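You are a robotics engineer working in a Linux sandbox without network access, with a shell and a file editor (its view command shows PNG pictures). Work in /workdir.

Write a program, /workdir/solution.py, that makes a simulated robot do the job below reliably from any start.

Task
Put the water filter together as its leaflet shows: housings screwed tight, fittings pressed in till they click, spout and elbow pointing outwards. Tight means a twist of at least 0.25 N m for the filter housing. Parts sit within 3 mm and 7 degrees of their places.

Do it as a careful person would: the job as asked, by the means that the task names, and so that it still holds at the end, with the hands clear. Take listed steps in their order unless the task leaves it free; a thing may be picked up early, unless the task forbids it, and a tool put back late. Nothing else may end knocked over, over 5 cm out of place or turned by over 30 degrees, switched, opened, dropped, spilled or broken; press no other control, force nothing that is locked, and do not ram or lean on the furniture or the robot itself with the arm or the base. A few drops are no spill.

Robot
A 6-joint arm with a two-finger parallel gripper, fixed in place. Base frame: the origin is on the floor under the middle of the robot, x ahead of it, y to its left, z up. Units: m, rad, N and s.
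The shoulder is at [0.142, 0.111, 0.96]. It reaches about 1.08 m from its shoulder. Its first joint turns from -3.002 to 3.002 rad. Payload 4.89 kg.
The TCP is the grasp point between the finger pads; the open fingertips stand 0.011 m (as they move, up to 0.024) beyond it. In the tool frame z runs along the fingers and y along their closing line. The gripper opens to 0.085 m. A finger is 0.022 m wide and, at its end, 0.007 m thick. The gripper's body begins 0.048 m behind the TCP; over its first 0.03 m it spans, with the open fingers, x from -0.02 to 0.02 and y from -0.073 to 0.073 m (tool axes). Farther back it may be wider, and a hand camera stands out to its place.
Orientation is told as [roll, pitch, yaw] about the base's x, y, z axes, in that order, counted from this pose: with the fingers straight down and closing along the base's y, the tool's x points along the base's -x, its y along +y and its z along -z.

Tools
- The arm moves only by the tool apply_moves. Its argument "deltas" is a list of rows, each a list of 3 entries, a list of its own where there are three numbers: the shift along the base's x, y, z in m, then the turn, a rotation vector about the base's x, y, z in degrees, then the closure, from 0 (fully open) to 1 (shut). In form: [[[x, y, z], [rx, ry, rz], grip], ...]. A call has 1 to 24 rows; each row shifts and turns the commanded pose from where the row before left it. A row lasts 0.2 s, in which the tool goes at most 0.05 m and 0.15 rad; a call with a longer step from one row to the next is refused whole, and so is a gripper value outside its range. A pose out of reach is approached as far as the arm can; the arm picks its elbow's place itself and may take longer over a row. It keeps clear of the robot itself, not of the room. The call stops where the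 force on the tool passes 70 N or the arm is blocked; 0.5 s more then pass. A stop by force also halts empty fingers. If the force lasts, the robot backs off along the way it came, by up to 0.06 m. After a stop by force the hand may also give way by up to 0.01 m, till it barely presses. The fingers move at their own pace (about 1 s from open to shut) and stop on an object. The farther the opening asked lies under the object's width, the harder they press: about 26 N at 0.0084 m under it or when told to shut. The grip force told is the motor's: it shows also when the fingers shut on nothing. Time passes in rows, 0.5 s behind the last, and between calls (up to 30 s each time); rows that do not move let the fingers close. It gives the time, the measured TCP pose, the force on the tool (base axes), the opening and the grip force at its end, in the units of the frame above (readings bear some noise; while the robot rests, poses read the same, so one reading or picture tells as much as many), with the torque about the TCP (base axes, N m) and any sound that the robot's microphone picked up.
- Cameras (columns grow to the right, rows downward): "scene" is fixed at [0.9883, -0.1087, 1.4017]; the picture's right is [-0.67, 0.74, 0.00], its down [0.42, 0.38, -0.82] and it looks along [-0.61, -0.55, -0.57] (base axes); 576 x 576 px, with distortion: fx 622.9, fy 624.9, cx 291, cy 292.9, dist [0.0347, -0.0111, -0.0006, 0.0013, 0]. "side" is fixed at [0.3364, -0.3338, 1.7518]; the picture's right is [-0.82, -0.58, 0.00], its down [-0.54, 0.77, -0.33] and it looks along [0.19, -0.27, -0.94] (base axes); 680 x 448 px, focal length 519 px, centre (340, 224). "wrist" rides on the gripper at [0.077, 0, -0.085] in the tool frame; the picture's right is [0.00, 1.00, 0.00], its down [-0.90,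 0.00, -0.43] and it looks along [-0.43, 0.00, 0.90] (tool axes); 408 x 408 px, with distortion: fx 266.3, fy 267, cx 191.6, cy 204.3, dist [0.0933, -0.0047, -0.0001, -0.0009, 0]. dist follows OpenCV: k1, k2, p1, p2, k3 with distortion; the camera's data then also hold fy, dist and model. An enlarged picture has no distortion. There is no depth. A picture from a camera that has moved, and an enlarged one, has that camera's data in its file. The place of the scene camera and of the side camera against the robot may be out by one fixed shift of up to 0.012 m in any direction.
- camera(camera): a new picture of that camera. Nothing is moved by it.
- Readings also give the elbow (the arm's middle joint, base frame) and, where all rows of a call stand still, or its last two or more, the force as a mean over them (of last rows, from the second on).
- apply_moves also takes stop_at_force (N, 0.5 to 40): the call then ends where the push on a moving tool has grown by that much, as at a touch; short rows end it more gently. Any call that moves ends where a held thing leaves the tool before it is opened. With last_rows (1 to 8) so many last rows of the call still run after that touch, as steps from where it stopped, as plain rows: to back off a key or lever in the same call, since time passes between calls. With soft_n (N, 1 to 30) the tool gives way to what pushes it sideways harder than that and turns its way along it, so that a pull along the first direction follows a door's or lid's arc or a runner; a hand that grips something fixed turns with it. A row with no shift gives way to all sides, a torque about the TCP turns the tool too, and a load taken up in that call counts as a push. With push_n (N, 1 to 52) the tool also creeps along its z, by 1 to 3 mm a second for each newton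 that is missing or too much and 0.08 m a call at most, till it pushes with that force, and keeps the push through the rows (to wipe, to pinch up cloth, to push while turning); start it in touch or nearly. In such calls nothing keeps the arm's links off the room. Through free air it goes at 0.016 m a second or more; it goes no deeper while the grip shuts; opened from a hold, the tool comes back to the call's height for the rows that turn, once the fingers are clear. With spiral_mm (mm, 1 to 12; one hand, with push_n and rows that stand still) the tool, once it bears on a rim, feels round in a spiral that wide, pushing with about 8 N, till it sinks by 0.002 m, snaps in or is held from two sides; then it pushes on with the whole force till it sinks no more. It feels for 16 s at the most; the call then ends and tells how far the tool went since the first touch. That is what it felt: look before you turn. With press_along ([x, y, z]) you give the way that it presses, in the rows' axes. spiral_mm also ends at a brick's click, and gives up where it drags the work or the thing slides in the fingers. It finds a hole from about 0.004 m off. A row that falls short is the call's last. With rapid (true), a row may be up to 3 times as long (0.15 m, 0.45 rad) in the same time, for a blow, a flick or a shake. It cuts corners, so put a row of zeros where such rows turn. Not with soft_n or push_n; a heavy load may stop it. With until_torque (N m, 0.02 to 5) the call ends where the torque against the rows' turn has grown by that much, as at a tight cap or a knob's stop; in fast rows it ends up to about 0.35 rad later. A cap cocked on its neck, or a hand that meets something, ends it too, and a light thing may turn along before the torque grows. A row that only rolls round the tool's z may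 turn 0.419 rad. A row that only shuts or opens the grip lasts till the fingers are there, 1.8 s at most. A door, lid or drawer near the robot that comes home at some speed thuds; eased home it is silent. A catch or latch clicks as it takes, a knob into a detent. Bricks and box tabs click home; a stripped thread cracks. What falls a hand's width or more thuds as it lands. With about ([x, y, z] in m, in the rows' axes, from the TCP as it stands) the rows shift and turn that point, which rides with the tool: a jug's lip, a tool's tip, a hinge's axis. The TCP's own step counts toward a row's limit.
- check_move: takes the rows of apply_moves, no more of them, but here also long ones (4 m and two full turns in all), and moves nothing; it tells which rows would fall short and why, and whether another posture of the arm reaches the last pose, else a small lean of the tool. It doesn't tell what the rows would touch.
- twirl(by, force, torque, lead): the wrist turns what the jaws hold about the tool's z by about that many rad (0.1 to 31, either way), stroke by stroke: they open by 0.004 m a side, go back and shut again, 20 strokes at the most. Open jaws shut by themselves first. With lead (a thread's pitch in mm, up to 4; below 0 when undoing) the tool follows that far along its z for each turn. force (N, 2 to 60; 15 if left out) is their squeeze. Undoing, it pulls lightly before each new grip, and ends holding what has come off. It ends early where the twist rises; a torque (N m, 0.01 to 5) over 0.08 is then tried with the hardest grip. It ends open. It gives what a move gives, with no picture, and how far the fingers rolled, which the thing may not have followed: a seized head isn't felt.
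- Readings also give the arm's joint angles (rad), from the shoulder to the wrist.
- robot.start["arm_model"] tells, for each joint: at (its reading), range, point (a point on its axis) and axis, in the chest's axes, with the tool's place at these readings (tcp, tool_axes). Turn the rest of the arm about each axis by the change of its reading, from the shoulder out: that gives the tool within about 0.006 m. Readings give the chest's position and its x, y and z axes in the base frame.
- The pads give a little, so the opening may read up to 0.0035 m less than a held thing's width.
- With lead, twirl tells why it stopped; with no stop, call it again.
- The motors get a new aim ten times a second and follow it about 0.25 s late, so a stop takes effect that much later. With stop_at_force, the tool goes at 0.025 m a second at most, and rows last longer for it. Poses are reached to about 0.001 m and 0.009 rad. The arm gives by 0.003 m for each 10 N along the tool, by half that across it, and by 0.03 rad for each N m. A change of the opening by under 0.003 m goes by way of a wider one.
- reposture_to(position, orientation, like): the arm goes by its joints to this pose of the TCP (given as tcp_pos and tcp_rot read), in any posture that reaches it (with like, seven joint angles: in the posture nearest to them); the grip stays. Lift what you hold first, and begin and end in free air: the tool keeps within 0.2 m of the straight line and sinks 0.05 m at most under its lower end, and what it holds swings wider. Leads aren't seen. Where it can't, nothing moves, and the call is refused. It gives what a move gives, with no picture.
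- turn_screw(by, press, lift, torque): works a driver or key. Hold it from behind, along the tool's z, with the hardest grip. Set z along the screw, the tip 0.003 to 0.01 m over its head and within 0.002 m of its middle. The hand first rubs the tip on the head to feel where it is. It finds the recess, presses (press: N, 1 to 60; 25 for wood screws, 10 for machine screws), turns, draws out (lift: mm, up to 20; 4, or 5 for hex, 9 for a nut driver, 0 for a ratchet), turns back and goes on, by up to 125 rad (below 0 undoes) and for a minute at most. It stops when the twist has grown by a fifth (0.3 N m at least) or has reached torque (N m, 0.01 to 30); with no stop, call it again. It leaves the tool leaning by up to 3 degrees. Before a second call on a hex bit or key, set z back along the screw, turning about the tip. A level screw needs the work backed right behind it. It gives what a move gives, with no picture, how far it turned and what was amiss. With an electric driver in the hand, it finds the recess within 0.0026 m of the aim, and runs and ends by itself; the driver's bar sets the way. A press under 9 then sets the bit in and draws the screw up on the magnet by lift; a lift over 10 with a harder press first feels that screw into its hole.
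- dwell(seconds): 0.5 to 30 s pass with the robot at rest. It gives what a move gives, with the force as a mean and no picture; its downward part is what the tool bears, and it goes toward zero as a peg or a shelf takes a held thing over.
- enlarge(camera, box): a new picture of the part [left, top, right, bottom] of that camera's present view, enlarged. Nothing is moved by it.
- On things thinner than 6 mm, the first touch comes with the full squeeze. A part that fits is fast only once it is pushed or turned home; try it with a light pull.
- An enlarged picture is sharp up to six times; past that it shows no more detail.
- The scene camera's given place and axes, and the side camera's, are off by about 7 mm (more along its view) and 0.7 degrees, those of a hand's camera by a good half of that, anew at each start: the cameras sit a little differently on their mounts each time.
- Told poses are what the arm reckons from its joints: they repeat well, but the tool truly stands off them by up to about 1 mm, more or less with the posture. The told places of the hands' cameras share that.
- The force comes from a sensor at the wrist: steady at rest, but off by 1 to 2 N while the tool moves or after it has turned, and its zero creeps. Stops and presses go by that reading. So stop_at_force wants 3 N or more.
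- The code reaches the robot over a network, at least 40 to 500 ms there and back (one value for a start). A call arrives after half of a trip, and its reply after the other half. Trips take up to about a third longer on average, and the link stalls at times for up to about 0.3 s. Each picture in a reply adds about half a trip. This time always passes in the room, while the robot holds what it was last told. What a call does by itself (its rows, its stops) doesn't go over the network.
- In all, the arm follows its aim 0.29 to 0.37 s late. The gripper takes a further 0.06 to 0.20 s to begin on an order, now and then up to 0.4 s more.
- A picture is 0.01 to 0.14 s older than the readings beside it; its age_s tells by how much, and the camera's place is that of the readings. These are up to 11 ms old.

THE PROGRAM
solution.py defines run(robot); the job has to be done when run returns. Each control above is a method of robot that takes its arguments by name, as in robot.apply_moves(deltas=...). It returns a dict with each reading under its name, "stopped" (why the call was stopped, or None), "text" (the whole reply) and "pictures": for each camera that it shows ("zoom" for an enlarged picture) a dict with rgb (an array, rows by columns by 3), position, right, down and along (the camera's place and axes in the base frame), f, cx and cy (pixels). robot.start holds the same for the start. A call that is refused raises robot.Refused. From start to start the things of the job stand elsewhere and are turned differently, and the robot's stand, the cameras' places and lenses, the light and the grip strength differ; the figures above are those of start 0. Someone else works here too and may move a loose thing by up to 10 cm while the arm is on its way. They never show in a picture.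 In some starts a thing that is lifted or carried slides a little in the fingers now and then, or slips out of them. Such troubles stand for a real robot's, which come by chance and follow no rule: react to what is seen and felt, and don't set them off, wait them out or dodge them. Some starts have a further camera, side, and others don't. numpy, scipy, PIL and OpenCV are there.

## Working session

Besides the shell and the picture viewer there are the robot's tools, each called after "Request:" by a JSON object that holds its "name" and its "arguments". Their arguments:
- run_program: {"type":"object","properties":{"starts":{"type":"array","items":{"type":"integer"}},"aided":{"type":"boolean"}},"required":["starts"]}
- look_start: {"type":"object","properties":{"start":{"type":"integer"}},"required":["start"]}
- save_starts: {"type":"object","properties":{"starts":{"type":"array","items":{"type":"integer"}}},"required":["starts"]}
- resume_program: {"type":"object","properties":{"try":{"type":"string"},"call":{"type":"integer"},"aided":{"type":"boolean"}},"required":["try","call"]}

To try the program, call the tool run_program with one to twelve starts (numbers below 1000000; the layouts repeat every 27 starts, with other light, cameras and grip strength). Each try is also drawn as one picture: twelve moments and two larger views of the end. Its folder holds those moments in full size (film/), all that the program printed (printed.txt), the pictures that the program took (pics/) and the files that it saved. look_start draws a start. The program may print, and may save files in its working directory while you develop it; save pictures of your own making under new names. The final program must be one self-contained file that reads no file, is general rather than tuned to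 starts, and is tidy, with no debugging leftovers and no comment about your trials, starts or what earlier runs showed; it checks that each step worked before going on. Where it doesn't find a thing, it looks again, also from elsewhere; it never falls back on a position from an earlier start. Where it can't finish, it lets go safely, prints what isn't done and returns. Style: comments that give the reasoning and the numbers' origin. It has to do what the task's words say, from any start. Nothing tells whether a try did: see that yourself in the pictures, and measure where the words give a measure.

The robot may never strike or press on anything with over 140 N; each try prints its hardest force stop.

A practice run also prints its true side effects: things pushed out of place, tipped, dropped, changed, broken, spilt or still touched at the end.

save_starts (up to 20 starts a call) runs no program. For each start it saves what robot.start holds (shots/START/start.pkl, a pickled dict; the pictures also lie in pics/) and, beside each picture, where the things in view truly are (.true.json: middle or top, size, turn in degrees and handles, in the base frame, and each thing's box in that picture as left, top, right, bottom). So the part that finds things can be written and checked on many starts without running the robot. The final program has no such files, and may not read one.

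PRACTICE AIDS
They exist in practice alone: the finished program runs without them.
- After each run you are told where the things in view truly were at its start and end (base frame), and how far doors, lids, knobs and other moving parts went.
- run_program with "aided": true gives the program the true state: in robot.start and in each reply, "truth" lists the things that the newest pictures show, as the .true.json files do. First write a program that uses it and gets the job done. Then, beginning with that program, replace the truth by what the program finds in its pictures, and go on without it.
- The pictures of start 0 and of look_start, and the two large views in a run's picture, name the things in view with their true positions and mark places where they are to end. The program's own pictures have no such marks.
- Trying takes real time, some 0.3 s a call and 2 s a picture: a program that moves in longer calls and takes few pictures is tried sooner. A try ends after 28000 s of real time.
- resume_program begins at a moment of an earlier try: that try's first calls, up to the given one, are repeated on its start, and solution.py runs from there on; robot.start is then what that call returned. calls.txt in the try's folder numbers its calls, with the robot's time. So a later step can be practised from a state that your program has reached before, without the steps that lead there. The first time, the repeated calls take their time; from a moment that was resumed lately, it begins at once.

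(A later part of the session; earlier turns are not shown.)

```bash
cd /workdir; python3 - <<'E'
import json,glob,pickle,numpy as np
for s in range(17):
    st=pickle.load(open(f'shots/{s}/start.pkl','rb'))
    print('== start',s,'tcp',st['tcp_pos'],st['tcp_rot'],'chest',st['chest position'],st['chest axes'][0], list(st['pictures']), st['joint angles'])
    T={}
    for f in glob.glob(f'shots/{s}/pics/*.true.json'):
        for t in json.load(open(f))['things']:
            T[(t['name'],tuple(t['centre']))]=t
    print('  '+'; '.join(f"{t['name'].split()[-1] if 'cartridge'!=t['name'].split()[-1] else t['name'][:4]} {t['centre'][0]:.3f},{t['centre'][1]:.3f},{t['centre'][2]:.3f}"+(f" y{t['yaw']:.0f} t{t['tilt']}" if t['tilt'] or 'base' in t['name'] or 'spout' in t['name'] else '') for k,t in sorted(T.items())))
E
```

```text
== start 0 tcp [0.5881, -0.2208, 1.0584] [0.0, 0.0, 0.0] chest [-0.0, -0.0, 0.9602] [1.0, 0.0, 0.0] ['scene', 'wrist', 'side'] [-0.632, 0.171, 0.0, 1.6, 1.772, 1.571, -0.632]
  carb 0.674,-0.726,0.789; bung 0.297,-0.646,0.749; bung 0.485,-0.821,0.749 y136 t62; bung 0.538,-0.524,0.749; base 0.462,-0.661,0.771 y1 t0; housing 0.135,-0.508,0.809; housing 0.204,-0.644,0.809; housing 0.226,-0.728,0.809; stopper 0.287,-0.812,0.756; seal 0.216,-0.825,0.743; seal 0.350,-0.812,0.743; seal 0.439,-0.829,0.743; elbow 0.639,-0.595,0.749 y-80 t90; mine 0.733,-0.547,0.789; meter 0.264,-0.560,0.760; sedi 0.626,-0.461,0.789
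== start 1 tcp [0.4689, 0.3598, 1.0673] [0.0, 0.0, 0.0] chest [-0.0, -0.0001, 0.96] [1.0, 0.0, 0.0] ['scene', 'wrist', 'side'] [0.473, 0.101, 0.0, 1.658, 1.759, 1.571, 0.473]
  carb 0.601,0.698,0.789; bung 0.360,0.742,0.749; bung 0.550,0.755,0.749; bung 0.677,0.421,0.749; base 0.559,0.507,0.771 y-88 t0; housing 0.380,0.253,0.809; housing 0.476,0.283,0.809; housing 0.623,0.298,0.809; stopper 0.334,0.410,0.756; seal 0.691,0.583,0.743; seal 0.701,0.493,0.743; seal 0.722,0.338,0.743; elbow 0.340,0.592,0.749 y121 t90; mine 0.426,0.744,0.789; meter 0.451,0.356,0.760; sedi 0.523,0.686,0.789
== start 2 tcp [0.3362, -0.4965, 1.0173] [0.0, 0.0, 0.0] chest [0.0, -0.0, 0.9599] [1.0, 0.0, 0.0] ['scene', 'wrist', 'side'] [-1.3, 0.185, 0.0, 1.691, 1.878, 1.571, -1.3]
  carb 0.685,-0.549,0.789; bung 0.405,-0.436,0.749; bung 0.491,-0.553,0.749; bung 0.721,-0.690,0.749; base 0.445,-0.650,0.771 y180 t0; housing 0.171,-0.690,0.809; housing 0.200,-0.485,0.809; housing 0.219,-0.586,0.809; stopper 0.604,-0.462,0.763 y151 t4; seal 0.251,-0.833,0.743; seal 0.402,-0.795,0.743; seal 0.505,-0.831,0.743; elbow 0.243,-0.732,0.749 y-24 t90; mine 0.698,-0.468,0.789; meter 0.302,-0.766,0.760; sedi 0.630,-0.716,0.789
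== start 3 tcp [0.0046, -0.6079, 1.0634] [0.0, 0.0, 0.0] chest [0.0001, 0.0, 0.9599] [1.0, 0.0, 0.0] ['scene', 'wrist', 'side'] [-1.883, 0.26, 0.0, 1.478, 1.74, 1.571, -1.883]
  carb 0.665,-0.575,0.789; bung 0.427,-0.730,0.749; bung 0.492,-0.700,0.749; bung 0.540,-0.704,0.749; base 0.441,-0.571,0.771 y1 t0; housing 0.237,-0.611,0.809; housing 0.240,-0.515,0.809; housing 0.261,-0.769,0.809; stopper 0.178,-0.627,0.756; seal 0.423,-0.745,0.743; seal 0.508,-0.767,0.743; seal 0.637,-0.670,0.743; elbow 0.586,-0.392,0.749 y37 t90; mine 0.669,-0.476,0.789; meter 0.700,-0.398,0.760; sedi 0.713,-0.677,0.789
== start 4 tcp [0.4151, 0.1658, 1.0505] [0.0, 0.0, 0.0] chest [0.0001, 0.0, 0.9599] [1.0, 0.0, 0.0] ['scene', 'wrist', 'side'] [0.087, -0.278, 0.0, 2.044, 1.766, 1.571, 0.087]
  carb 0.588,0.674,0.789; bung 0.352,0.714,0.749; bung 0.439,0.536,0.749; bung 0.687,0.525,0.749; base 0.550,0.495,0.771 y-90 t0; housing 0.408,0.271,0.809; housing 0.570,0.269,0.809; housing 0.711,0.280,0.809; stopper 0.447,0.476,0.756; seal 0.688,0.371,0.743; seal 0.699,0.631,0.743; seal 0.715,0.492,0.743; elbow 0.338,0.645,0.749 y-142 t90; mine 0.516,0.715,0.789; meter 0.453,0.712,0.760; sedi 0.404,0.805,0.789
== start 5 tcp [0.5232, 0.029, 1.0776] [0.0, -0.002, 0.002] chest [-0.0, -0.0002, 0.96] [1.0, 0.0004, 0.0] ['scene', 'wrist', 'side'] [-0.23, -0.101, 0.0, 1.834, 1.735, 1.571, -0.232]
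  carb 0.482,0.612,0.789; bung 0.452,0.458,0.749; bung 0.634,0.682,0.749; bung 0.719,0.434,0.749 y-98 t180; base 0.559,0.439,0.771 y88 t0; housing 0.515,0.245,0.809; housing 0.612,0.223,0.809; housing 0.728,0.233,0.809; stopper 0.444,0.289,0.756; seal 0.697,0.350,0.743; seal 0.706,0.434,0.743; seal 0.714,0.549,0.743; elbow 0.451,0.389,0.749 y148 t90; mine 0.511,0.738,0.789; meter 0.398,0.199,0.760; sedi 0.612,0.621,0.789
== start 6 tcp [0.4314, -0.266, 1.0162] [0.0, 0.0, 0.0] chest [0.0, -0.0, 0.96] [1.0, 0.0, 0.0] ['scene', 'wrist', 'side'] [-0.92, -0.082, 0.0, 1.977, 1.897, 1.571, -0.92]
  carb 0.772,-0.776,0.789; bung 0.361,-0.407,0.749; bung 0.502,-0.383,0.749; bung 0.627,-0.438,0.761 y-102 t6; base 0.486,-0.603,0.771 y-179 t0; housing 0.173,-0.466,0.809; housing 0.218,-0.650,0.809; housing 0.280,-0.558,0.809; stopper 0.297,-0.504,0.756; seal 0.258,-0.770,0.743; seal 0.398,-0.743,0.743; seal 0.491,-0.751,0.743; elbow 0.688,-0.479,0.749 y124 t90; mine 0.752,-0.517,0.789; meter 0.303,-0.684,0.760; sedi 0.526,-0.497,0.789
== start 7 tcp [0.0604, -0.5542, 0.9891] [0.0, 0.0, -0.002] chest [0.0, -0.0001, 0.96] [1.0, 0.0, 0.0] ['scene', 'wrist', 'side'] [-1.815, 0.176, 0.0, 1.78, 1.957, 1.571, -1.813]
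  carb 0.634,-0.416,0.789; bung 0.327,-0.386,0.749; bung 0.436,-0.479,0.749; bung 0.690,-0.674,0.749; base 0.374,-0.585,0.771 y177 t0; housing 0.147,-0.597,0.809; housing 0.154,-0.473,0.809; housing 0.178,-0.679,0.809; stopper 0.475,-0.388,0.756; seal 0.178,-0.839,0.743; seal 0.258,-0.727,0.743; seal 0.682,-0.495,0.743; elbow 0.675,-0.576,0.749 y8 t90; mine 0.571,-0.555,0.789; meter 0.180,-0.385,0.760; sedi 0.363,-0.722,0.789
== start 8 tcp [0.2026, 0.3897, 1.0534] [0.0, 0.0, 0.0] chest [-0.0001, 0.0, 0.9601] [1.0, 0.0, 0.0] ['scene', 'wrist', 'side'] [0.892, -0.216, 0.0, 1.991, 1.775, 1.571, 0.89]
  carb 0.666,0.719,0.789; bung 0.332,0.295,0.749; bung 0.431,0.338,0.749; bung 0.468,0.709,0.749; base 0.547,0.476,0.771 y91 t0; housing 0.459,0.200,0.809; housing 0.564,0.162,0.809; housing 0.785,0.210,0.809; stopper 0.444,0.260,0.749 y-112 t90; seal 0.535,0.671,0.743; seal 0.695,0.384,0.743; seal 0.719,0.292,0.743; elbow 0.498,0.305,0.749 y-156 t90; mine 0.385,0.733,0.789; meter 0.331,0.398,0.760; sedi 0.653,0.466,0.789
== start 9 tcp [0.3396, -0.4356, 1.0839] [0.0, 0.0, 0.0] chest [0.0001, 0.0, 0.96] [1.0, 0.0, 0.0] ['scene', 'wrist', 'side'] [-1.262, 0.028, 0.0, 1.693, 1.723, 1.571, -1.262]
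  carb 0.661,-0.140,0.789; bung 0.326,-0.228,0.749; bung 0.728,-0.169,0.749; bung 0.742,-0.229,0.749; base 0.500,-0.343,0.771 y-135 t0; housing 0.214,-0.418,0.809; housing 0.333,-0.454,0.809; housing 0.477,-0.613,0.809; stopper 0.471,-0.237,0.756; seal 0.544,-0.555,0.743; seal 0.574,-0.442,0.743; seal 0.633,-0.382,0.743; elbow 0.497,-0.175,0.749 y4 t90; mine 0.842,-0.276,0.789; meter 0.321,-0.355,0.760; sedi 0.557,-0.071,0.789
== start 10 tcp [0.3799, -0.5117, 1.0243] [-0.001, 0.0, 0.0] chest [-0.0, 0.0, 0.9599] [1.0, 0.0, 0.0] ['scene', 'wrist', 'side'] [-1.236, 0.262, 0.0, 1.578, 1.841, 1.571, -1.236]
  carb 0.656,-0.682,0.789; bung 0.280,-0.580,0.749; bung 0.475,-0.789,0.750 y29 t68; bung 0.719,-0.554,0.749; base 0.454,-0.636,0.771 y-177 t0; housing 0.207,-0.636,0.809; housing 0.212,-0.541,0.809; housing 0.336,-0.805,0.809; stopper 0.222,-0.738,0.756; seal 0.240,-0.826,0.743; seal 0.462,-0.783,0.743; seal 0.536,-0.806,0.743; elbow 0.427,-0.775,0.750 y-106 t94; mine 0.669,-0.589,0.789; meter 0.256,-0.463,0.760; sedi 0.721,-0.717,0.789
== start 11 tcp [-0.0436, -0.5588, 1.0387] [0.0, 0.0, 0.0] chest [0.0001, 0.0001, 0.9601] [1.0, 0.0, 0.0] ['scene', 'wrist', 'side'] [-1.991, 0.171, 0.0, 1.651, 1.822, 1.571, -1.991]
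  carb 0.672,-0.656,0.789; bung 0.291,-0.399,0.749; bung 0.581,-0.395,0.749; bung 0.698,-0.509,0.749; base 0.483,-0.620,0.771 y-176 t0; housing 0.264,-0.476,0.809; housing 0.283,-0.660,0.809; housing 0.321,-0.771,0.809; stopper 0.264,-0.579,0.756; seal 0.427,-0.785,0.743; seal 0.511,-0.786,0.743; seal 0.617,-0.780,0.743; elbow 0.368,-0.488,0.749 y-29 t90; mine 0.750,-0.614,0.789; meter 0.555,-0.472,0.760; sedi 0.803,-0.497,0.789
== start 12 tcp [0.5563, 0.0667, 1.0888] [0.0, 0.0, 0.002] chest [-0.0001, -0.0001, 0.96] [1.0, 0.0004, 0.0] ['scene', 'wrist', 'side'] [-0.138, -0.012, 0.0, 1.723, 1.71, 1.571, -0.138]
  carb 0.569,0.691,0.789; bung 0.566,0.213,0.749; bung 0.568,0.625,0.749; bung 0.649,0.596,0.749; base 0.550,0.445,0.771 y-90 t0; housing 0.459,0.206,0.809; housing 0.632,0.252,0.809; housing 0.734,0.277,0.809; stopper 0.513,0.273,0.756; seal 0.697,0.507,0.743; seal 0.729,0.191,0.743; seal 0.731,0.395,0.743; elbow 0.442,0.615,0.749 y-177 t90; mine 0.412,0.716,0.789; meter 0.344,0.317,0.760; sedi 0.475,0.692,0.789
== start 13 tcp [0.546, 0.1257, 1.0352] [0.0, -0.002, 0.0] chest [0.0, 0.0001, 0.9599] [1.0, 0.0004, 0.0] ['scene', 'wrist', 'side'] [-0.017, 0.016, 0.0, 1.834, 1.85, 1.571, -0.016]
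  carb 0.620,0.693,0.789; bung 0.337,0.343,0.749; bung 0.436,0.270,0.749; bung 0.466,0.770,0.749; base 0.556,0.483,0.771 y-92 t0; housing 0.359,0.267,0.809; housing 0.537,0.263,0.809; housing 0.632,0.266,0.809; stopper 0.656,0.366,0.756; seal 0.515,0.772,0.743; seal 0.615,0.769,0.743; seal 0.720,0.414,0.743; elbow 0.340,0.485,0.749 y126 t90; mine 0.406,0.749,0.789; meter 0.447,0.399,0.760; sedi 0.484,0.655,0.789
== start 14 tcp [0.0186, -0.4526, 1.0804] [0.0, 0.0, 0.0] chest [-0.0, 0.0001, 0.9599] [1.0, 0.0, 0.0] ['scene', 'wrist', 'side'] [-1.962, -0.126, 0.0, 1.848, 1.723, 1.571, -1.962]
  carb 0.579,-0.625,0.789; bung 0.579,-0.700,0.749; bung 0.610,-0.456,0.749; bung 0.711,-0.573,0.749; base 0.407,-0.709,0.771 y-74 t0; housing 0.242,-0.755,0.809; housing 0.244,-0.563,0.809; housing 0.250,-0.656,0.809; stopper 0.432,-0.432,0.756; seal 0.248,-0.886,0.743; seal 0.564,-0.823,0.743; seal 0.718,-0.728,0.743; elbow 0.348,-0.441,0.749 y74 t90; mine 0.646,-0.679,0.789; meter 0.204,-0.488,0.760; sedi 0.557,-0.565,0.789
== start 15 tcp [0.5127, -0.0744, 1.0285] [0.0, 0.002, 0.0] chest [-0.0, -0.0001, 0.9601] [1.0, 0.0004, 0.0] ['scene', 'wrist', 'side'] [-0.459, -0.086, 0.0, 1.948, 1.861, 1.573, -0.457]
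  carb 0.690,0.709,0.789; bung 0.478,0.654,0.749; bung 0.536,0.721,0.749; bung 0.744,0.589,0.749 y1 t180; base 0.647,0.426,0.771 y-86 t0; housing 0.455,0.213,0.809; housing 0.656,0.221,0.809; housing 0.807,0.253,0.809; stopper 0.434,0.555,0.756; seal 0.772,0.449,0.743; seal 0.777,0.537,0.743; seal 0.798,0.362,0.743; elbow 0.572,0.233,0.749 y125 t90; mine 0.553,0.618,0.789; meter 0.434,0.390,0.760; sedi 0.625,0.635,0.789
== start 16 tcp [0.6106, 0.1185, 1.067] [-0.002, 0.0, 0.0] chest [-0.0, -0.0001, 0.9599] [1.0, 0.0004, 0.0] ['scene', 'wrist', 'side'] [-0.028, 0.147, 0.0, 1.607, 1.754, 1.573, -0.028]
  carb 0.616,0.688,0.789; bung 0.426,0.411,0.749; bung 0.447,0.688,0.749; bung 0.677,0.557,0.749; base 0.548,0.495,0.771 y-89 t0; housing 0.470,0.282,0.809; housing 0.576,0.281,0.809; housing 0.688,0.318,0.809; stopper 0.437,0.552,0.756; seal 0.682,0.407,0.743; seal 0.711,0.487,0.743; seal 0.717,0.599,0.743; elbow 0.343,0.568,0.749 y111 t90; mine 0.519,0.678,0.789; meter 0.354,0.440,0.760; sedi 0.566,0.773,0.789
```

```bash
cd /workdir; python3 - <<'E'
from PIL import Image
import json,glob
W=Image.new('RGB',(680*2,448*3))
for i,s in enumerate([7,8,9,10,14,15]): W.paste(Image.open(f'shots/{s}/pics/000_side.png'),(680*(i%2),448*(i//2)))
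W.save('m2.png')
E
cat shots/8/pics/000_wrist.true.json | head -c 1500; grep -l -i -E "spout|valve" shots/*/pics/*.true.json
```

```text
{"time_s": 0.0, "things": [{"name": "filter base", "centre": [0.547, 0.476, 0.771], "size": [0.27, 0.136, 0.062], "yaw": 91.0, "tilt": 0, "foot_top_z": [0.74, 0.802], "box": [166, 283, 311, 350]}, {"name": "housing seal", "centre": [0.535, 0.671, 0.743], "size": [0.054, 0.054, 0.007], "yaw": 52.0, "tilt": 0, "foot_top_z": [0.74, 0.747]}, {"name": "sediment cartridge", "centre": [0.653, 0.466, 0.789], "size": [0.036, 0.038, 0.098], "yaw": -87.0, "tilt": 0, "foot_top_z": [0.74, 0.838], "box": [220, 345, 246, 406]}, {"name": "cartridge bung", "centre": [0.468, 0.709, 0.749], "size": [0.022, 0.022, 0.019], "yaw": -47.0, "tilt": 0, "foot_top_z": [0.74, 0.759], "box": [367, 278, 384, 293]}, {"name": "housing seal", "centre": [0.695, 0.384, 0.743], "size": [0.054, 0.054, 0.007], "yaw": -136.0, "tilt": 0, "foot_top_z": [0.74, 0.747], "box": [177, 351, 203, 371]}, {"name": "carbon cartridge", "centre": [0.666, 0.719, 0.789], "size": [0.036, 0.038, 0.098], "yaw": -161.0, "tilt": 0, "foot_top_z": [0.74, 0.838]}, {"name": "cartridge bung", "centre": [0.431, 0.338, 0.749], "size": [0.022, 0.022, 0.019], "yaw": 133.0, "tilt": 0, "foot_top_z": [0.74, 0.759], "box": [157, 261, 171, 272]}, {"name": "housing seal", "centre": [0.719, 0.292, 0.743], "size": [0.054, 0.054, 0.007], "yaw": 100.0, "tilt": 0, "foot_top_z": [0.74, 0.747], "box": [135, 359, 161, 379]}, {"name": "mineral cartridge", "centre": [0.385, 0.733, 0.789], "size": [0.036, 0.038, 0.098], "yaw": 32.0, "tilt": 0, "foot_top_z": [0.
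```

View /workdir/m2.png

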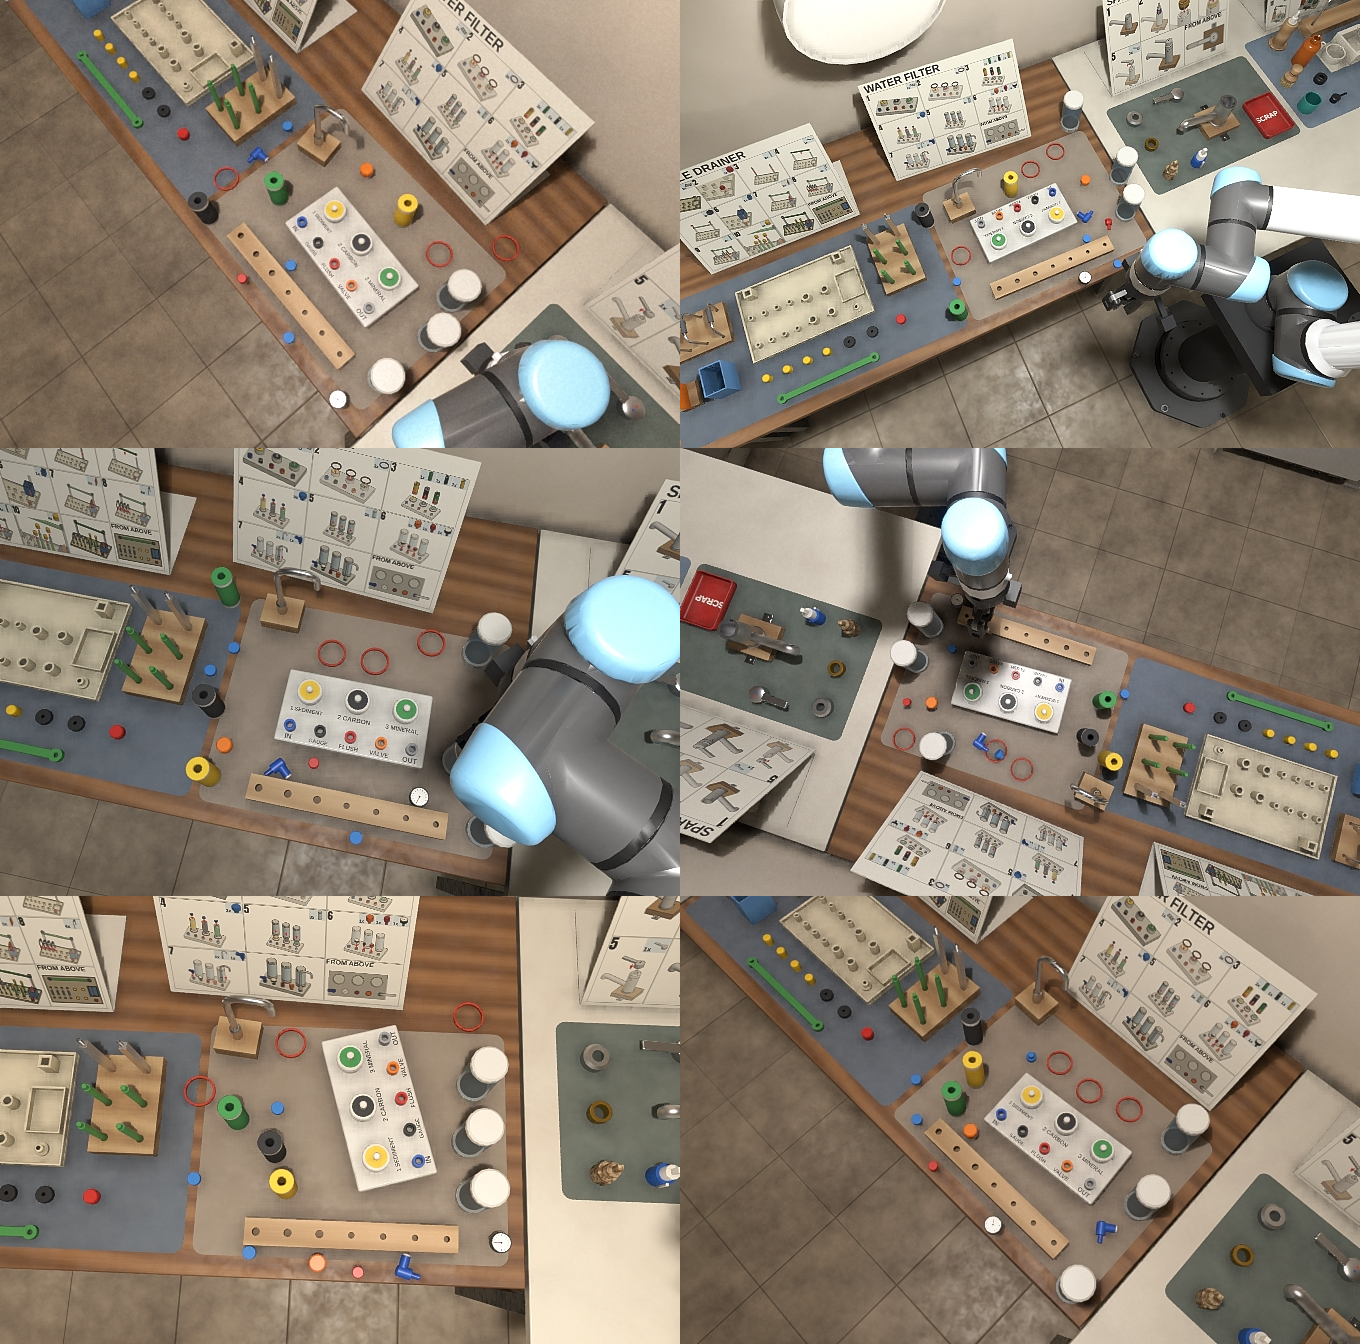

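```bash
mkdir -p /workdir/dev; cd /workdir; cat > dev/lib0.py <<'E'
import numpy as np, math, pickle, os, time
from scipy.spatial.transform import Rotation as Rot
R0=np.diag([-1.,1.,-1.])
def unit(v): v=np.asarray(v,float); return v/np.linalg.norm(v)
def rz(a): return Rot.from_rotvec([0,0,a]).as_matrix()
def rv(v): return Rot.from_rotvec(v).as_matrix()
def tool(yaw,pitch=0.,roll=0.): return rz(yaw)@rv([0,pitch,0])@rv([roll,0,0])@R0
class Arm:
    def __init__(s,robot):
        s.r=robot; s.last=robot.start; s.grip=0.0 if s.last['opening']>0.08 else 1.0; s.log=[]
    @property
    def p(s): return np.array(s.last['tcp_pos'])
    @property
    def R(s): return Rot.from_euler('xyz',s.last['tcp_rot']).as_matrix()@R0
    def rows(s,rows,**k):
        for i in range(0,len(rows),24):
            s.last=s.r.apply_moves(deltas=rows[i:i+24],**k)
            if s.last['stopped']: print('STOP',s.last['stopped']); break
        return s.last
    def go(s,p,R=None,grip=None,step=0.045,**k):
        if grip is not None: s.grip=grip
        R=s.R if R is None else R
        d=np.array(p)-s.p; w=Rot.from_matrix(R@s.R.T).as_rotvec()
        n=max(1,math.ceil(np.linalg.norm(d)/step),math.ceil(np.linalg.norm(w)/0.14))
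        return s.rows([[list(map(float,d/n)),list(map(float,np.degrees(w/n))),float(s.grip)]]*n,**k)
    def show(s,tag=''):
        l=s.last
        print(tag,'t',l['time'],'p',l['tcp_pos'],'r',l['tcp_rot'],'F',l['ft_force'],'T',l['ft_torque'],'open',l['opening'],l['finger_force'],{k:v for k,v in l.items() if k not in('time','tcp_pos','tcp_rot','ft_force','ft_torque','opening','finger_force','text','pictures','truth','joint angles','elbow','chest position','chest axes','arm_model') and v})
def proj(c,P):
    d=np.asarray(P,float)-c['position']; x=d@c['right']/(d@c['along']); y=d@c['down']/(d@c['along'])
    return np.array([c['cx']+c['f']*x,c['cy']+c['f']*y])
E
cat > solution.py <<'E'
import sys,os; sys.path.insert(0,'/workdir/dev')
from lib0 import *
def run(robot):
    print(os.getcwd())
    a=Arm(robot); t0=time.time()
    out=[]
    def shot(name,P,half,cam='wrist'):
        c=robot.camera(camera=cam)['pictures'][cam] if name not in('',) else None
        u=proj(c,P); h=half*c['f']/((np.array(P)-c['position'])@c['along'])
        z=robot.enlarge(camera=cam,box=[int(u[0]-h),int(u[1]-h),int(u[0]-h)+int(2*h),int(u[1]-h)+int(2*h)])
        out.append((name,c,z['pictures']['zoom'],a.last['tcp_pos'],a.last['tcp_rot']))
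        print(name,time.time()-t0, z['text'][-200:])
    def view(name,P,yaw,pitch,dist,half):
        R=tool(math.radians(yaw),math.radians(pitch))
        al=R@unit([-.429,0,.9033]); cam=np.array(P)-al*dist
        p=cam-R@np.array([.077,0,-.085])
        if max(a.p[2],p[2])<1.0 : a.go([*a.p[:2],1.0]); 
        a.go([p[0],p[1],max(p[2],1.0)],R); a.go(p,R); a.show(name); print('want',p)
        shot(name,P,half)
    a.go([.46,-.45,1.06]); print(a.last['text'], list(a.last['pictures']))
    view('base',[.462,-.661,.78],-90,25.4,.30,.15)
    view('base2',[.462,-.661,.78],-90,-25,.30,.15)
    view('elbow',[.639,-.595,.75],-90,25.4,.22,.035)
    view('elbow2',[.639,-.595,.75],-30,-20,.22,.035)
    view('meter',[.264,-.56,.76],-90,-35,.25,.035)
    view('valve',[.45,-.545,.76],-90,-35,.25,.035)
    view('bung',[.538,-.524,.75],-90,-35,.25,.035)
    view('cart',[.626,-.461,.79],-90,-35,.30,.07)
    view('housing',[.135,-.508,.81],-90,-35,.30,.09)
    view('stopper',[.287,-.812,.756],-100,-20,.30,.04)
    view('spout',[.58,-.83,.83],-90,-25,.35,.12)
    pickle.dump(out,open('views.pkl','wb'))
E
```

```text
(no output)
```

Request:
{"name": "run_program", "arguments": {"starts": [0]}}

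```text
start 0: the program ran to its end; ended at 69 s after 53 calls; force stops 0; side effects: none; picture: runs/004_start0/film.png
truly, at the start (base frame, m): filter base middle [0.462, -0.661, 0.771], turned 1.0 degrees; housing seal middle [0.439, -0.829, 0.743], turned -57.0 degrees; sediment cartridge middle [0.626, -0.461, 0.789], turned -9.0 degrees; cartridge bung middle [0.538, -0.524, 0.749], turned 61.0 degrees; housing seal middle [0.35, -0.812, 0.743], turned -27.0 degrees; carbon cartridge middle [0.674, -0.726, 0.789], turned 112.0 degrees; cartridge bung middle [0.485, -0.821, 0.749], turned 136.0 degrees; housing seal middle [0.216, -0.825, 0.743], turned -139.0 degrees; mineral cartridge middle [0.733, -0.547, 0.789], turned -125.0 degrees; cartridge bung middle [0.297, -0.646, 0.749], turned -169.0 degrees; filter housing middle [0.135, -0.508, 0.809], turned -10.0 degrees; filter housing middle [0.204, -0.644, 0.809], turned 75.0 degrees; filter housing middle [0.226, -0.728, 0.809], turned -9.0 degrees; inlet elbow middle [0.639, -0.595, 0.749], turned -80.0 degrees; pressure meter middle [0.264, -0.56, 0.76], turned -112.0 degrees; flush stopper middle [0.287, -0.812, 0.756], turned 102.0 degrees
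truly, at the end (base frame, m): filter base middle [0.462, -0.661, 0.771], turned 1.0 degrees; housing seal middle [0.439, -0.829, 0.743], turned -57.0 degrees; sediment cartridge middle [0.626, -0.461, 0.789], turned -9.0 degrees; cartridge bung middle [0.538, -0.524, 0.749], turned 61.0 degrees; housing seal middle [0.35, -0.812, 0.743], turned -27.0 degrees; carbon cartridge middle [0.674, -0.726, 0.789], turned 112.0 degrees; cartridge bung middle [0.485, -0.821, 0.749], turned 136.0 degrees; housing seal middle [0.216, -0.825, 0.743], turned -139.0 degrees; mineral cartridge middle [0.733, -0.547, 0.789], turned -125.0 degrees; cartridge bung middle [0.297, -0.646, 0.749], turned -169.0 degrees; filter housing middle [0.135, -0.508, 0.809], turned -10.0 degrees; filter housing middle [0.204, -0.644, 0.809], turned 75.0 degrees; filter housing middle [0.226, -0.728, 0.809], turned -9.0 degrees; inlet elbow middle [0.639, -0.595, 0.749], turned -80.0 degrees; pressure meter middle [0.264, -0.56, 0.76], turned -112.0 degrees; flush stopper middle [0.287, -0.812, 0.756], turned 102.0 degrees
08111  0.86018849]
elbow 19.66345500946045 7.30 times; it has an f, cx and cy of its own
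elbow2 t 25.4 p [0.5913, -0.5674, 0.851] r [-0.002, -0.351, -0.524] F [-1.4, -0.1, 1.3] T [0.07, -0.16, 0.1] open 0.0853 0.0 {"joints allow a turn about the tool's z of": [3.491, -2.443]}
want [ 0.59117022 -0.56738546  0.8509238 ]
elbow2 26.884597778320312 4.87 times; it has an f, cx and cy of its own
meter t 32.3 p [0.2637, -0.4539, 0.8586] r [0.002, -0.611, -1.571] F [-2.2, -0.8, 2.0] T [0.32, -0.29, 0.29] open 0.0853 0.0 {"joints allow a turn about the tool's z of": [2.793, -3.142]}
want [ 0.264      -0.45444587  0.8580069 ]
meter 34.09618020057678 5.53 times; it has an f, cx and cy of its own
valve t 38.7 p [0.4493, -0.4385, 0.8582] r [0.002, -0.611, -1.571] F [-2.6, -0.5, 1.8] T [0.3, -0.32, 0.33] open 0.0853 0.0 {"joints allow a turn about the tool's z of": [2.443, -3.491]}
want [ 0.45       -0.43944587  0.8580069 ]
valve 40.588836669921875 5.53 times; it has an f, cx and cy of its own
bung t 44.6 p [0.5382, -0.4187, 0.8478] r [0.0, -0.611, -1.571] F [-2.6, -0.8, 1.8] T [0.33, -0.34, 0.34] open 0.0853 0.1 {"joints allow a turn about the tool's z of": [2.269, -3.665]}
want [ 0.538      -0.41844587  0.8480069 ]
bung 47.107654333114624 5.53 times; it has an f, cx and cy of its own
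cart t 50.4 p [0.6262, -0.3127, 0.9129] r [0.0, -0.611, -1.571] F [-2.7, -0.6, 2.2] T [0.33, -0.34, 0.35] open 0.0853 0.1 {"joints allow a turn about the tool's z of": [2.094, -4.014]}
want [ 0.626      -0.3119693   0.91270079]
cart 53.30763864517212 3.31 times; it has an f, cx and cy of its own
housing t 57.1 p [0.1349, -0.3594, 0.9326] r [-0.005, -0.613, -1.569] F [-2.6, -1.0, 2.2] T [0.37, -0.34, 0.34] open 0.0853 0.0 {"joints allow a turn about the tool's z of": [3.142, -2.793]}
want [ 0.135      -0.3589693   0.93270079]
housing 60.431838035583496 2.57 times; it has an f, cx and cy of its own
stopper t 63.6 p [0.3063, -0.7019, 0.9133] r [0.004, -0.351, -1.74] F [-2.8, 0.2, 1.4] T [0.12, -0.42, 0.25] open 0.0853 0.0 {"joints allow a turn about the tool's z of": [2.618, -3.316]}
want [ 0.30648251 -0.7015092   0.91309184]
stopper 67.28944802284241 5.76 times; it has an f, cx and cy of its own
spout t 68.1 p [0.5798, -0.6668, 1.0093] r [0.012, -0.436, -1.578] F [-2.6, -0.1, 1.1] T [0.14, -0.36, 0.27] open 0.0853 0.0 {"joints allow a turn about the tool's z of": [2.443, -3.491]}
want [ 0.58       -0.66601217  1.00858396]
spout 72.53209614753723 2.25 times; it has an f, cx and cy of its own
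```

```bash
cd /workdir; head -c 2500 runs/004_start0/printed.txt; ls runs/004_start0 runs/004_start0/pics | head -30; python3 - <<'E'
import pickle,numpy as np
from PIL import Image
o=pickle.load(open('runs/004_start0/views.pkl','rb'))
W=Image.new('RGB',(408*4,408*3))
for i,v in enumerate(o): W.paste(Image.fromarray(v[2]['rgb']),(408*(i%4),408*(i//4))); print(v[0],v[2]['rgb'].shape,v[2]['f'])
W.paste(Image.fromarray(o[0][1]['rgb']),(408*3,408*2))
W.save('m.png')
E
```

```text
/workdir/runs/004_start0
time: 2.9
tcp_pos: [0.4608, -0.4493, 1.0603]
tcp_rot: [0.0, 0.0, 0.0]
ft_force: [-0.6, -0.1, -0.1]
ft_torque: [0.0, -0.09, 0.01]
opening: 0.0853
finger_force: 0.1
joint angles: [-1.066, 0.241, 0.0, 1.51, 1.751, 1.571, -1.066]
elbow: [0.1152, -0.0849, 1.3731]
joints allow a turn about the tool's z of: [4.014, -1.92]
chest position: [-0.0, -0.0, 0.9602]
chest axes: [[1.0, 0.0, 0.0], [0.0, 1.0, 0.0], [0.0, 0.0, 1.0]] []
base t 8.1 p [0.4603, -0.666, 1.0021] r [0.042, 0.393, -1.386] F [-2.0, 2.0, -0.9] T [-0.17, -0.29, -0.05] open 0.0853 0.1 {'out of reach, approached as far as the arm can': 'row 1 (row 1: joint 3 at its end (1 is at the shoulder); short by 0.018 m and 0.07 rad)', "joints allow a turn about the tool's z of": [2.793, -3.142]}
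want [ 0.462      -0.69407521  0.97018849]
base 8.044317722320557 1.72 times; it has an f, cx and cy of its own
base2 t 12.9 p [0.4615, -0.5355, 0.9264] r [-0.001, -0.44, -1.569] F [-2.9, -0.5, 1.5] T [0.22, -0.4, 0.3] open 0.0853 0.0 {"joints allow a turn about the tool's z of": [2.443, -3.491]}
want [ 0.462      -0.53554018  0.9267156 ]
base2 13.681922912597656 1.56 times; it has an f, cx and cy of its own
elbow t 18.9 p [0.6101, -0.6117, 0.9759] r [0.002, 0.298, -1.576] F [-2.3, 2.2, -0.6] T [-0.22, -0.36, -0.03] open 0.0853 0.1 {'out of reach, approached as far as the arm can': 'row 1 (row 1: joint 3 at its end (1 is at the shoulder); short by 0.012 m and 0.017 rad)', "joints allow a turn about the tool's z of": [2.443, -3.491]}
want [ 0.639      -0.62808111  0.86018849]
elbow 19.66345500946045 7.30 times; it has an f, cx and cy of its own
elbow2 t 25.4 p [0.5913, -0.5674, 0.851] r [-0.002, -0.351, -0.524] F [-1.4, -0.1, 1.3] T [0.07, -0.16, 0.1] open 0.0853 0.0 {"joints allow a turn about the tool's z of": [3.491, -2.443]}
want [ 0.59117022 -0.56738546  0.8509238 ]
elbow2 26.884597778320312 4.87 times; it has an f, cx and cy of its own
meter t 32.3 p [0.2637, -0.4539, 0.8586] r [0.002, -0.611, -1.571] F [-2.2, -0.8, 2.0] T [0.32, -0.29, 0.29] open 0.0853 0.0 {"joints allow a turn about the tool's z of": [2.793, -3.142]}
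want [ 0.264      -0.45444587  0.8580069 ]
meter 34.09618020057678 5.53 times; it has an f, cx and cy of its own
valve t 38.7 p [0.4493, -0.4385, 0.8582] r [0.002, -0.611, -1.571] F [-2.6, -0.5, 1.8] T [0.3, -0.32, 0.33] open 0.0853 0.0 {"joints allow a turn about the tool's z of": [2.443, -3.491]}
want [ 0.45       -0.43944587  0.8580069 ]
valve 40.588836669921875 5.53 times; runs/004_start0:
calls.txt
film
film.png
pics
printed.txt
solution.py
views.pkl

runs/004_start0/pics:
000_scene.json
000_scene.png
000_side.json
000_side.png
000_wrist.json
000_wrist.png
005_wrist.json
005_wrist.png
006_zoom.json
006_zoom.png
010_wrist.json
010_wrist.png
011_zoom.json
011_zoom.png
016_wrist.json
016_wrist.png
017_zoom.json
017_zoom.png
022_wrist.json
022_wrist.png
base (408, 408, 3) 459.3
base2 (408, 408, 3) 416.0
elbow (408, 408, 3) 1945.3
elbow2 (408, 408, 3) 1296.3
meter (408, 408, 3) 1471.7
valve (408, 408, 3) 1471.7
bung (408, 408, 3) 1471.7
cart (408, 408, 3) 880.5
housing (408, 408, 3) 684.7
stopper (408, 408, 3) 1533.7
spout (408, 408, 3) 600.2
```

View /workdir/m.png

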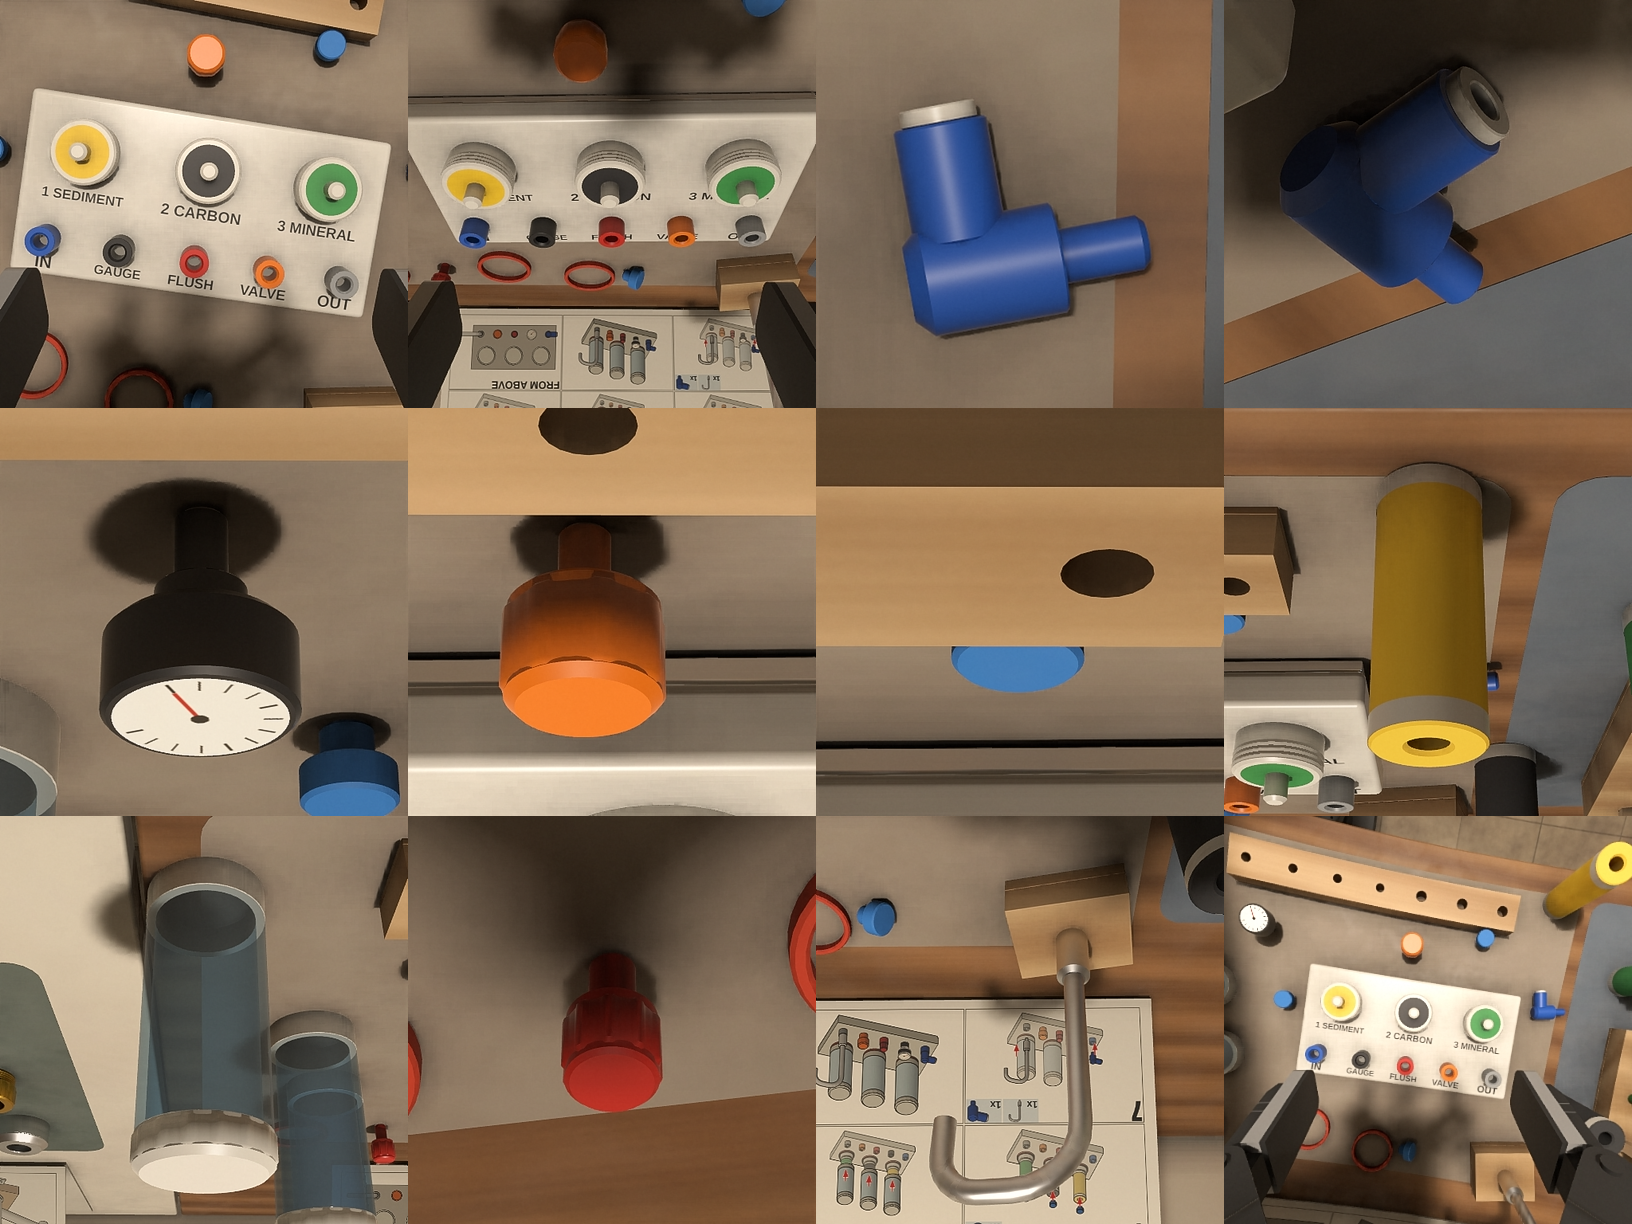

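```bash
cd /workdir; cat > solution.py <<'E'
import sys,os; sys.path.insert(0,'/workdir/dev')
from lib0 import *
def run(robot):
    a=Arm(robot); t0=time.time()
    out=[]
    def shot(name,P,half,cam='wrist'):
        if cam=='wrist':
            R=a.R; c=dict(robot.start['pictures']['wrist']); Rs=Rot.from_euler('xyz',robot.start['tcp_rot']).as_matrix()@R0
            c['position']=a.p+R@Rs.T@(c['position']-np.array(robot.start['tcp_pos']))
            for k in('right','down','along'): c[k]=R@Rs.T@c[k]
        else: c=robot.start['pictures'][cam]
        u=proj(c,P); h=half*c['f']/((np.array(P)-c['position'])@c['along'])
        z=robot.enlarge(camera=cam,box=[int(u[0]-h),int(u[1]-h),int(u[0]-h)+int(2*h),int(u[1]-h)+int(2*h)])
        out.append((name,z['pictures']['zoom'],a.last['tcp_pos'],a.last['tcp_rot'],a.last['opening'],a.last['joint angles']))
        print(name,round(time.time()-t0,1), [k for k in z])
    def view(name,P,yaw,pitch,dist,half):
        R=tool(math.radians(yaw),math.radians(pitch))
        al=R@unit([-.429,0,.9033]); cam=np.array(P)-al*dist
        p=cam-R@np.array([.077,0,-.085])
        z=max(a.p[2],p[2],0.93)
        if a.p[2]<z-.01: a.go([*a.p[:2],z])
        a.go([p[0],p[1],z],R); a.go(p,R); a.show(name)
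        shot(name,P,half)
    # gripper seen square-on by the scene camera
    c=robot.start['pictures']['scene']
    G=np.array([.55,-.45,1.03])
    d=unit(G-c['position']); az=math.atan2(d[1],d[0]); el=math.asin(-d[2])
    for nm,R in (('gside',rz(az)@rv([0,el,0])@rz(math.pi/2)@R0),('gfront',rz(az)@rv([0,el,0])@R0)):
        for g in (0,.5,1.):
            a.go(G+R[:,2]*0.06,R,grip=g); a.rows([[[0,0,0],[0,0,0],g]]*4); a.show(nm)
            if nm=='gside' and g==.5: continue
            shot(nm,G,.11,'scene')
        if nm=='gside': shot(nm,G-R[:,2]*.1,.2,'scene')
    a.grip=0
    B=[.462,-.661,.78]
    view('b',B,-90,0,.30,.15)
    view('b',B,-30,0,.28,.15)
    view('b',B,30,0,.28,.15)
    view('b',B,90,0,.30,.15)
    view('b',B,-150,0,.28,.15)
    view('b',B,-90,-35,.30,.15)
    view('neck',[.462,-.635,.785],-90,-40,.22,.04)
    view('neck',[.462,-.635,.785],-90,10,.2,.04)
    view('port',[.35,-.70,.78],-90,10,.2,.025)
    view('port',[.35,-.70,.78],-135,-30,.2,.025)
    view('seal',[.35,-.812,.745],-90,-5,.22,.035)
    view('rack',[.44,-.49,.76],-90,20,.30,.19)
    view('rack',[.44,-.49,.76],-90,-30,.30,.19)
    view('rackh',[.44,-.49,.76],-90,25,.20,.03)
    view('spout',[.58,-.83,.85],-90,-35,.38,.13)
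    view('spout',[.58,-.83,.85],-40,-35,.38,.13)
    view('spout',[.58,-.83,.85],-120,-15,.40,.13)
    pickle.dump(out,open('views.pkl','wb'))
E
```

```text
(no output)
```

Request:
{"name": "run_program", "arguments": {"starts": [0]}}

```text
start 0: the program crashed; ended at 68 s after 55 calls; force stops 0; side effects: none; picture: runs/005_start0/film.png
truly, at the start (base frame, m): filter base middle [0.462, -0.661, 0.771], turned 1.0 degrees; housing seal middle [0.439, -0.829, 0.743], turned -57.0 degrees; sediment cartridge middle [0.626, -0.461, 0.789], turned -9.0 degrees; cartridge bung middle [0.538, -0.524, 0.749], turned 61.0 degrees; housing seal middle [0.35, -0.812, 0.743], turned -27.0 degrees; carbon cartridge middle [0.674, -0.726, 0.789], turned 112.0 degrees; cartridge bung middle [0.485, -0.821, 0.749], turned 136.0 degrees; housing seal middle [0.216, -0.825, 0.743], turned -139.0 degrees; mineral cartridge middle [0.733, -0.547, 0.789], turned -125.0 degrees; cartridge bung middle [0.297, -0.646, 0.749], turned -169.0 degrees; filter housing middle [0.135, -0.508, 0.809], turned -10.0 degrees; filter housing middle [0.204, -0.644, 0.809], turned 75.0 degrees; filter housing middle [0.226, -0.728, 0.809], turned -9.0 degrees; inlet elbow middle [0.639, -0.595, 0.749], turned -80.0 degrees; pressure meter middle [0.264, -0.56, 0.76], turned -112.0 degrees; flush stopper middle [0.287, -0.812, 0.756], turned 102.0 degrees
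truly, at the end (base frame, m): filter base middle [0.462, -0.661, 0.771], turned 1.0 degrees; housing seal middle [0.439, -0.829, 0.743], turned -57.0 degrees; sediment cartridge middle [0.626, -0.461, 0.789], turned -9.0 degrees; cartridge bung middle [0.538, -0.524, 0.749], turned 61.0 degrees; housing seal middle [0.35, -0.812, 0.743], turned -27.0 degrees; carbon cartridge middle [0.674, -0.726, 0.789], turned 112.0 degrees; cartridge bung middle [0.485, -0.821, 0.749], turned 136.0 degrees; housing seal middle [0.216, -0.825, 0.743], turned -139.0 degrees; mineral cartridge middle [0.733, -0.547, 0.789], turned -125.0 degrees; cartridge bung middle [0.297, -0.646, 0.749], turned -169.0 degrees; filter housing middle [0.135, -0.508, 0.809], turned -10.0 degrees; filter housing middle [0.204, -0.644, 0.809], turned 75.0 degrees; filter housing middle [0.226, -0.728, 0.809], turned -9.0 degrees; inlet elbow middle [0.639, -0.595, 0.749], turned -80.0 degrees; pressure meter middle [0.264, -0.56, 0.76], turned -112.0 degrees; flush stopper middle [0.287, -0.812, 0.756], turned 102.0 degrees
9, 0.0]}
neck 65.6 ['stopped', 'text', '5.76 times; it has an f, cx and cy of its own', 'pictures']
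port t 59.9 p [0.4746, -0.6964, 0.9652] r [0.038, 0.009, 1.874] F [2.3, -1.8, 0.2] T [0.17, 0.36, -0.06] open 0.085 0.0 {'out of reach, approached as far as the arm can': 'row 1 (row 1: joint 6 at its end (1 is at the shoulder); short by 0.008 m and 0.14 rad)', "joints allow a turn about the tool's z of": [6.109, 0.0]}
port 70.1 ['stopped', 'text', '9.17 times; it has an f, cx and cy of its own', 'pictures']
port t 62.5 p [0.4755, -0.6958, 0.964] r [0.042, 0.0, 1.874] F [2.1, -1.8, 0.2] T [0.16, 0.34, -0.05] open 0.085 0.0 {'out of reach, approached as far as the arm can': 'row 1 (row 1: joint 6 at its end (1 is at the shoulder); short by 0.009 m and 0.14 rad)', "joints allow a turn about the tool's z of": [6.109, 0.0]}
port 73.3 ['stopped', 'text', '9.19 times; it has an f, cx and cy of its own', 'pictures']
seal t 65.2 p [0.4756, -0.6957, 0.9641] r [0.049, 0.005, 1.874] F [2.1, -1.9, 0.0] T [0.21, 0.33, -0.08] open 0.085 0.1 {'out of reach, approached as far as the arm can': 'row 1 (row 1: joint 6 at its end (1 is at the shoulder); short by 0.009 m and 0.14 rad)', "joints allow a turn about the tool's z of": [6.109, 0.0]}
seal 77.6 ['stopped', 'text', '6.53 times; it has an f, cx and cy of its own', 'pictures']
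rack t 68.0 p [0.4777, -0.6937, 0.9642] r [0.049, 0.005, 1.874] F [2.3, -1.7, 0.2] T [0.15, 0.36, -0.05] open 0.085 0.0 {'out of reach, approached as far as the arm can': 'row 1 (row 1: joint 6 at its end (1 is at the shoulder); short by 0.009 m and 0.14 rad)', "joints allow a turn about the tool's z of": [6.109, 0.0]}
Traceback (most recent call last):
  File "solution.py", line 47, in run
    view('rack',[.44,-.49,.76],-90,20,.30,.19)
    ~~~~^^^^^^^^^^^^^^^^^^^^^^^^^^^^^^^^^^^^^^
  File "solution.py", line 23, in view
    shot(name,P,half)
    ~~~~^^^^^^^^^^^^^
  File "solution.py", line 13, in shot
    z=robot.enlarge(camera=cam,box=[int(u[0]-h),int(u[1]-h),int(u[0]-h)+int(2*h),int(u[1]-h)+int(2*h)])
Refused: 430 is not a number from 0 to 408
```

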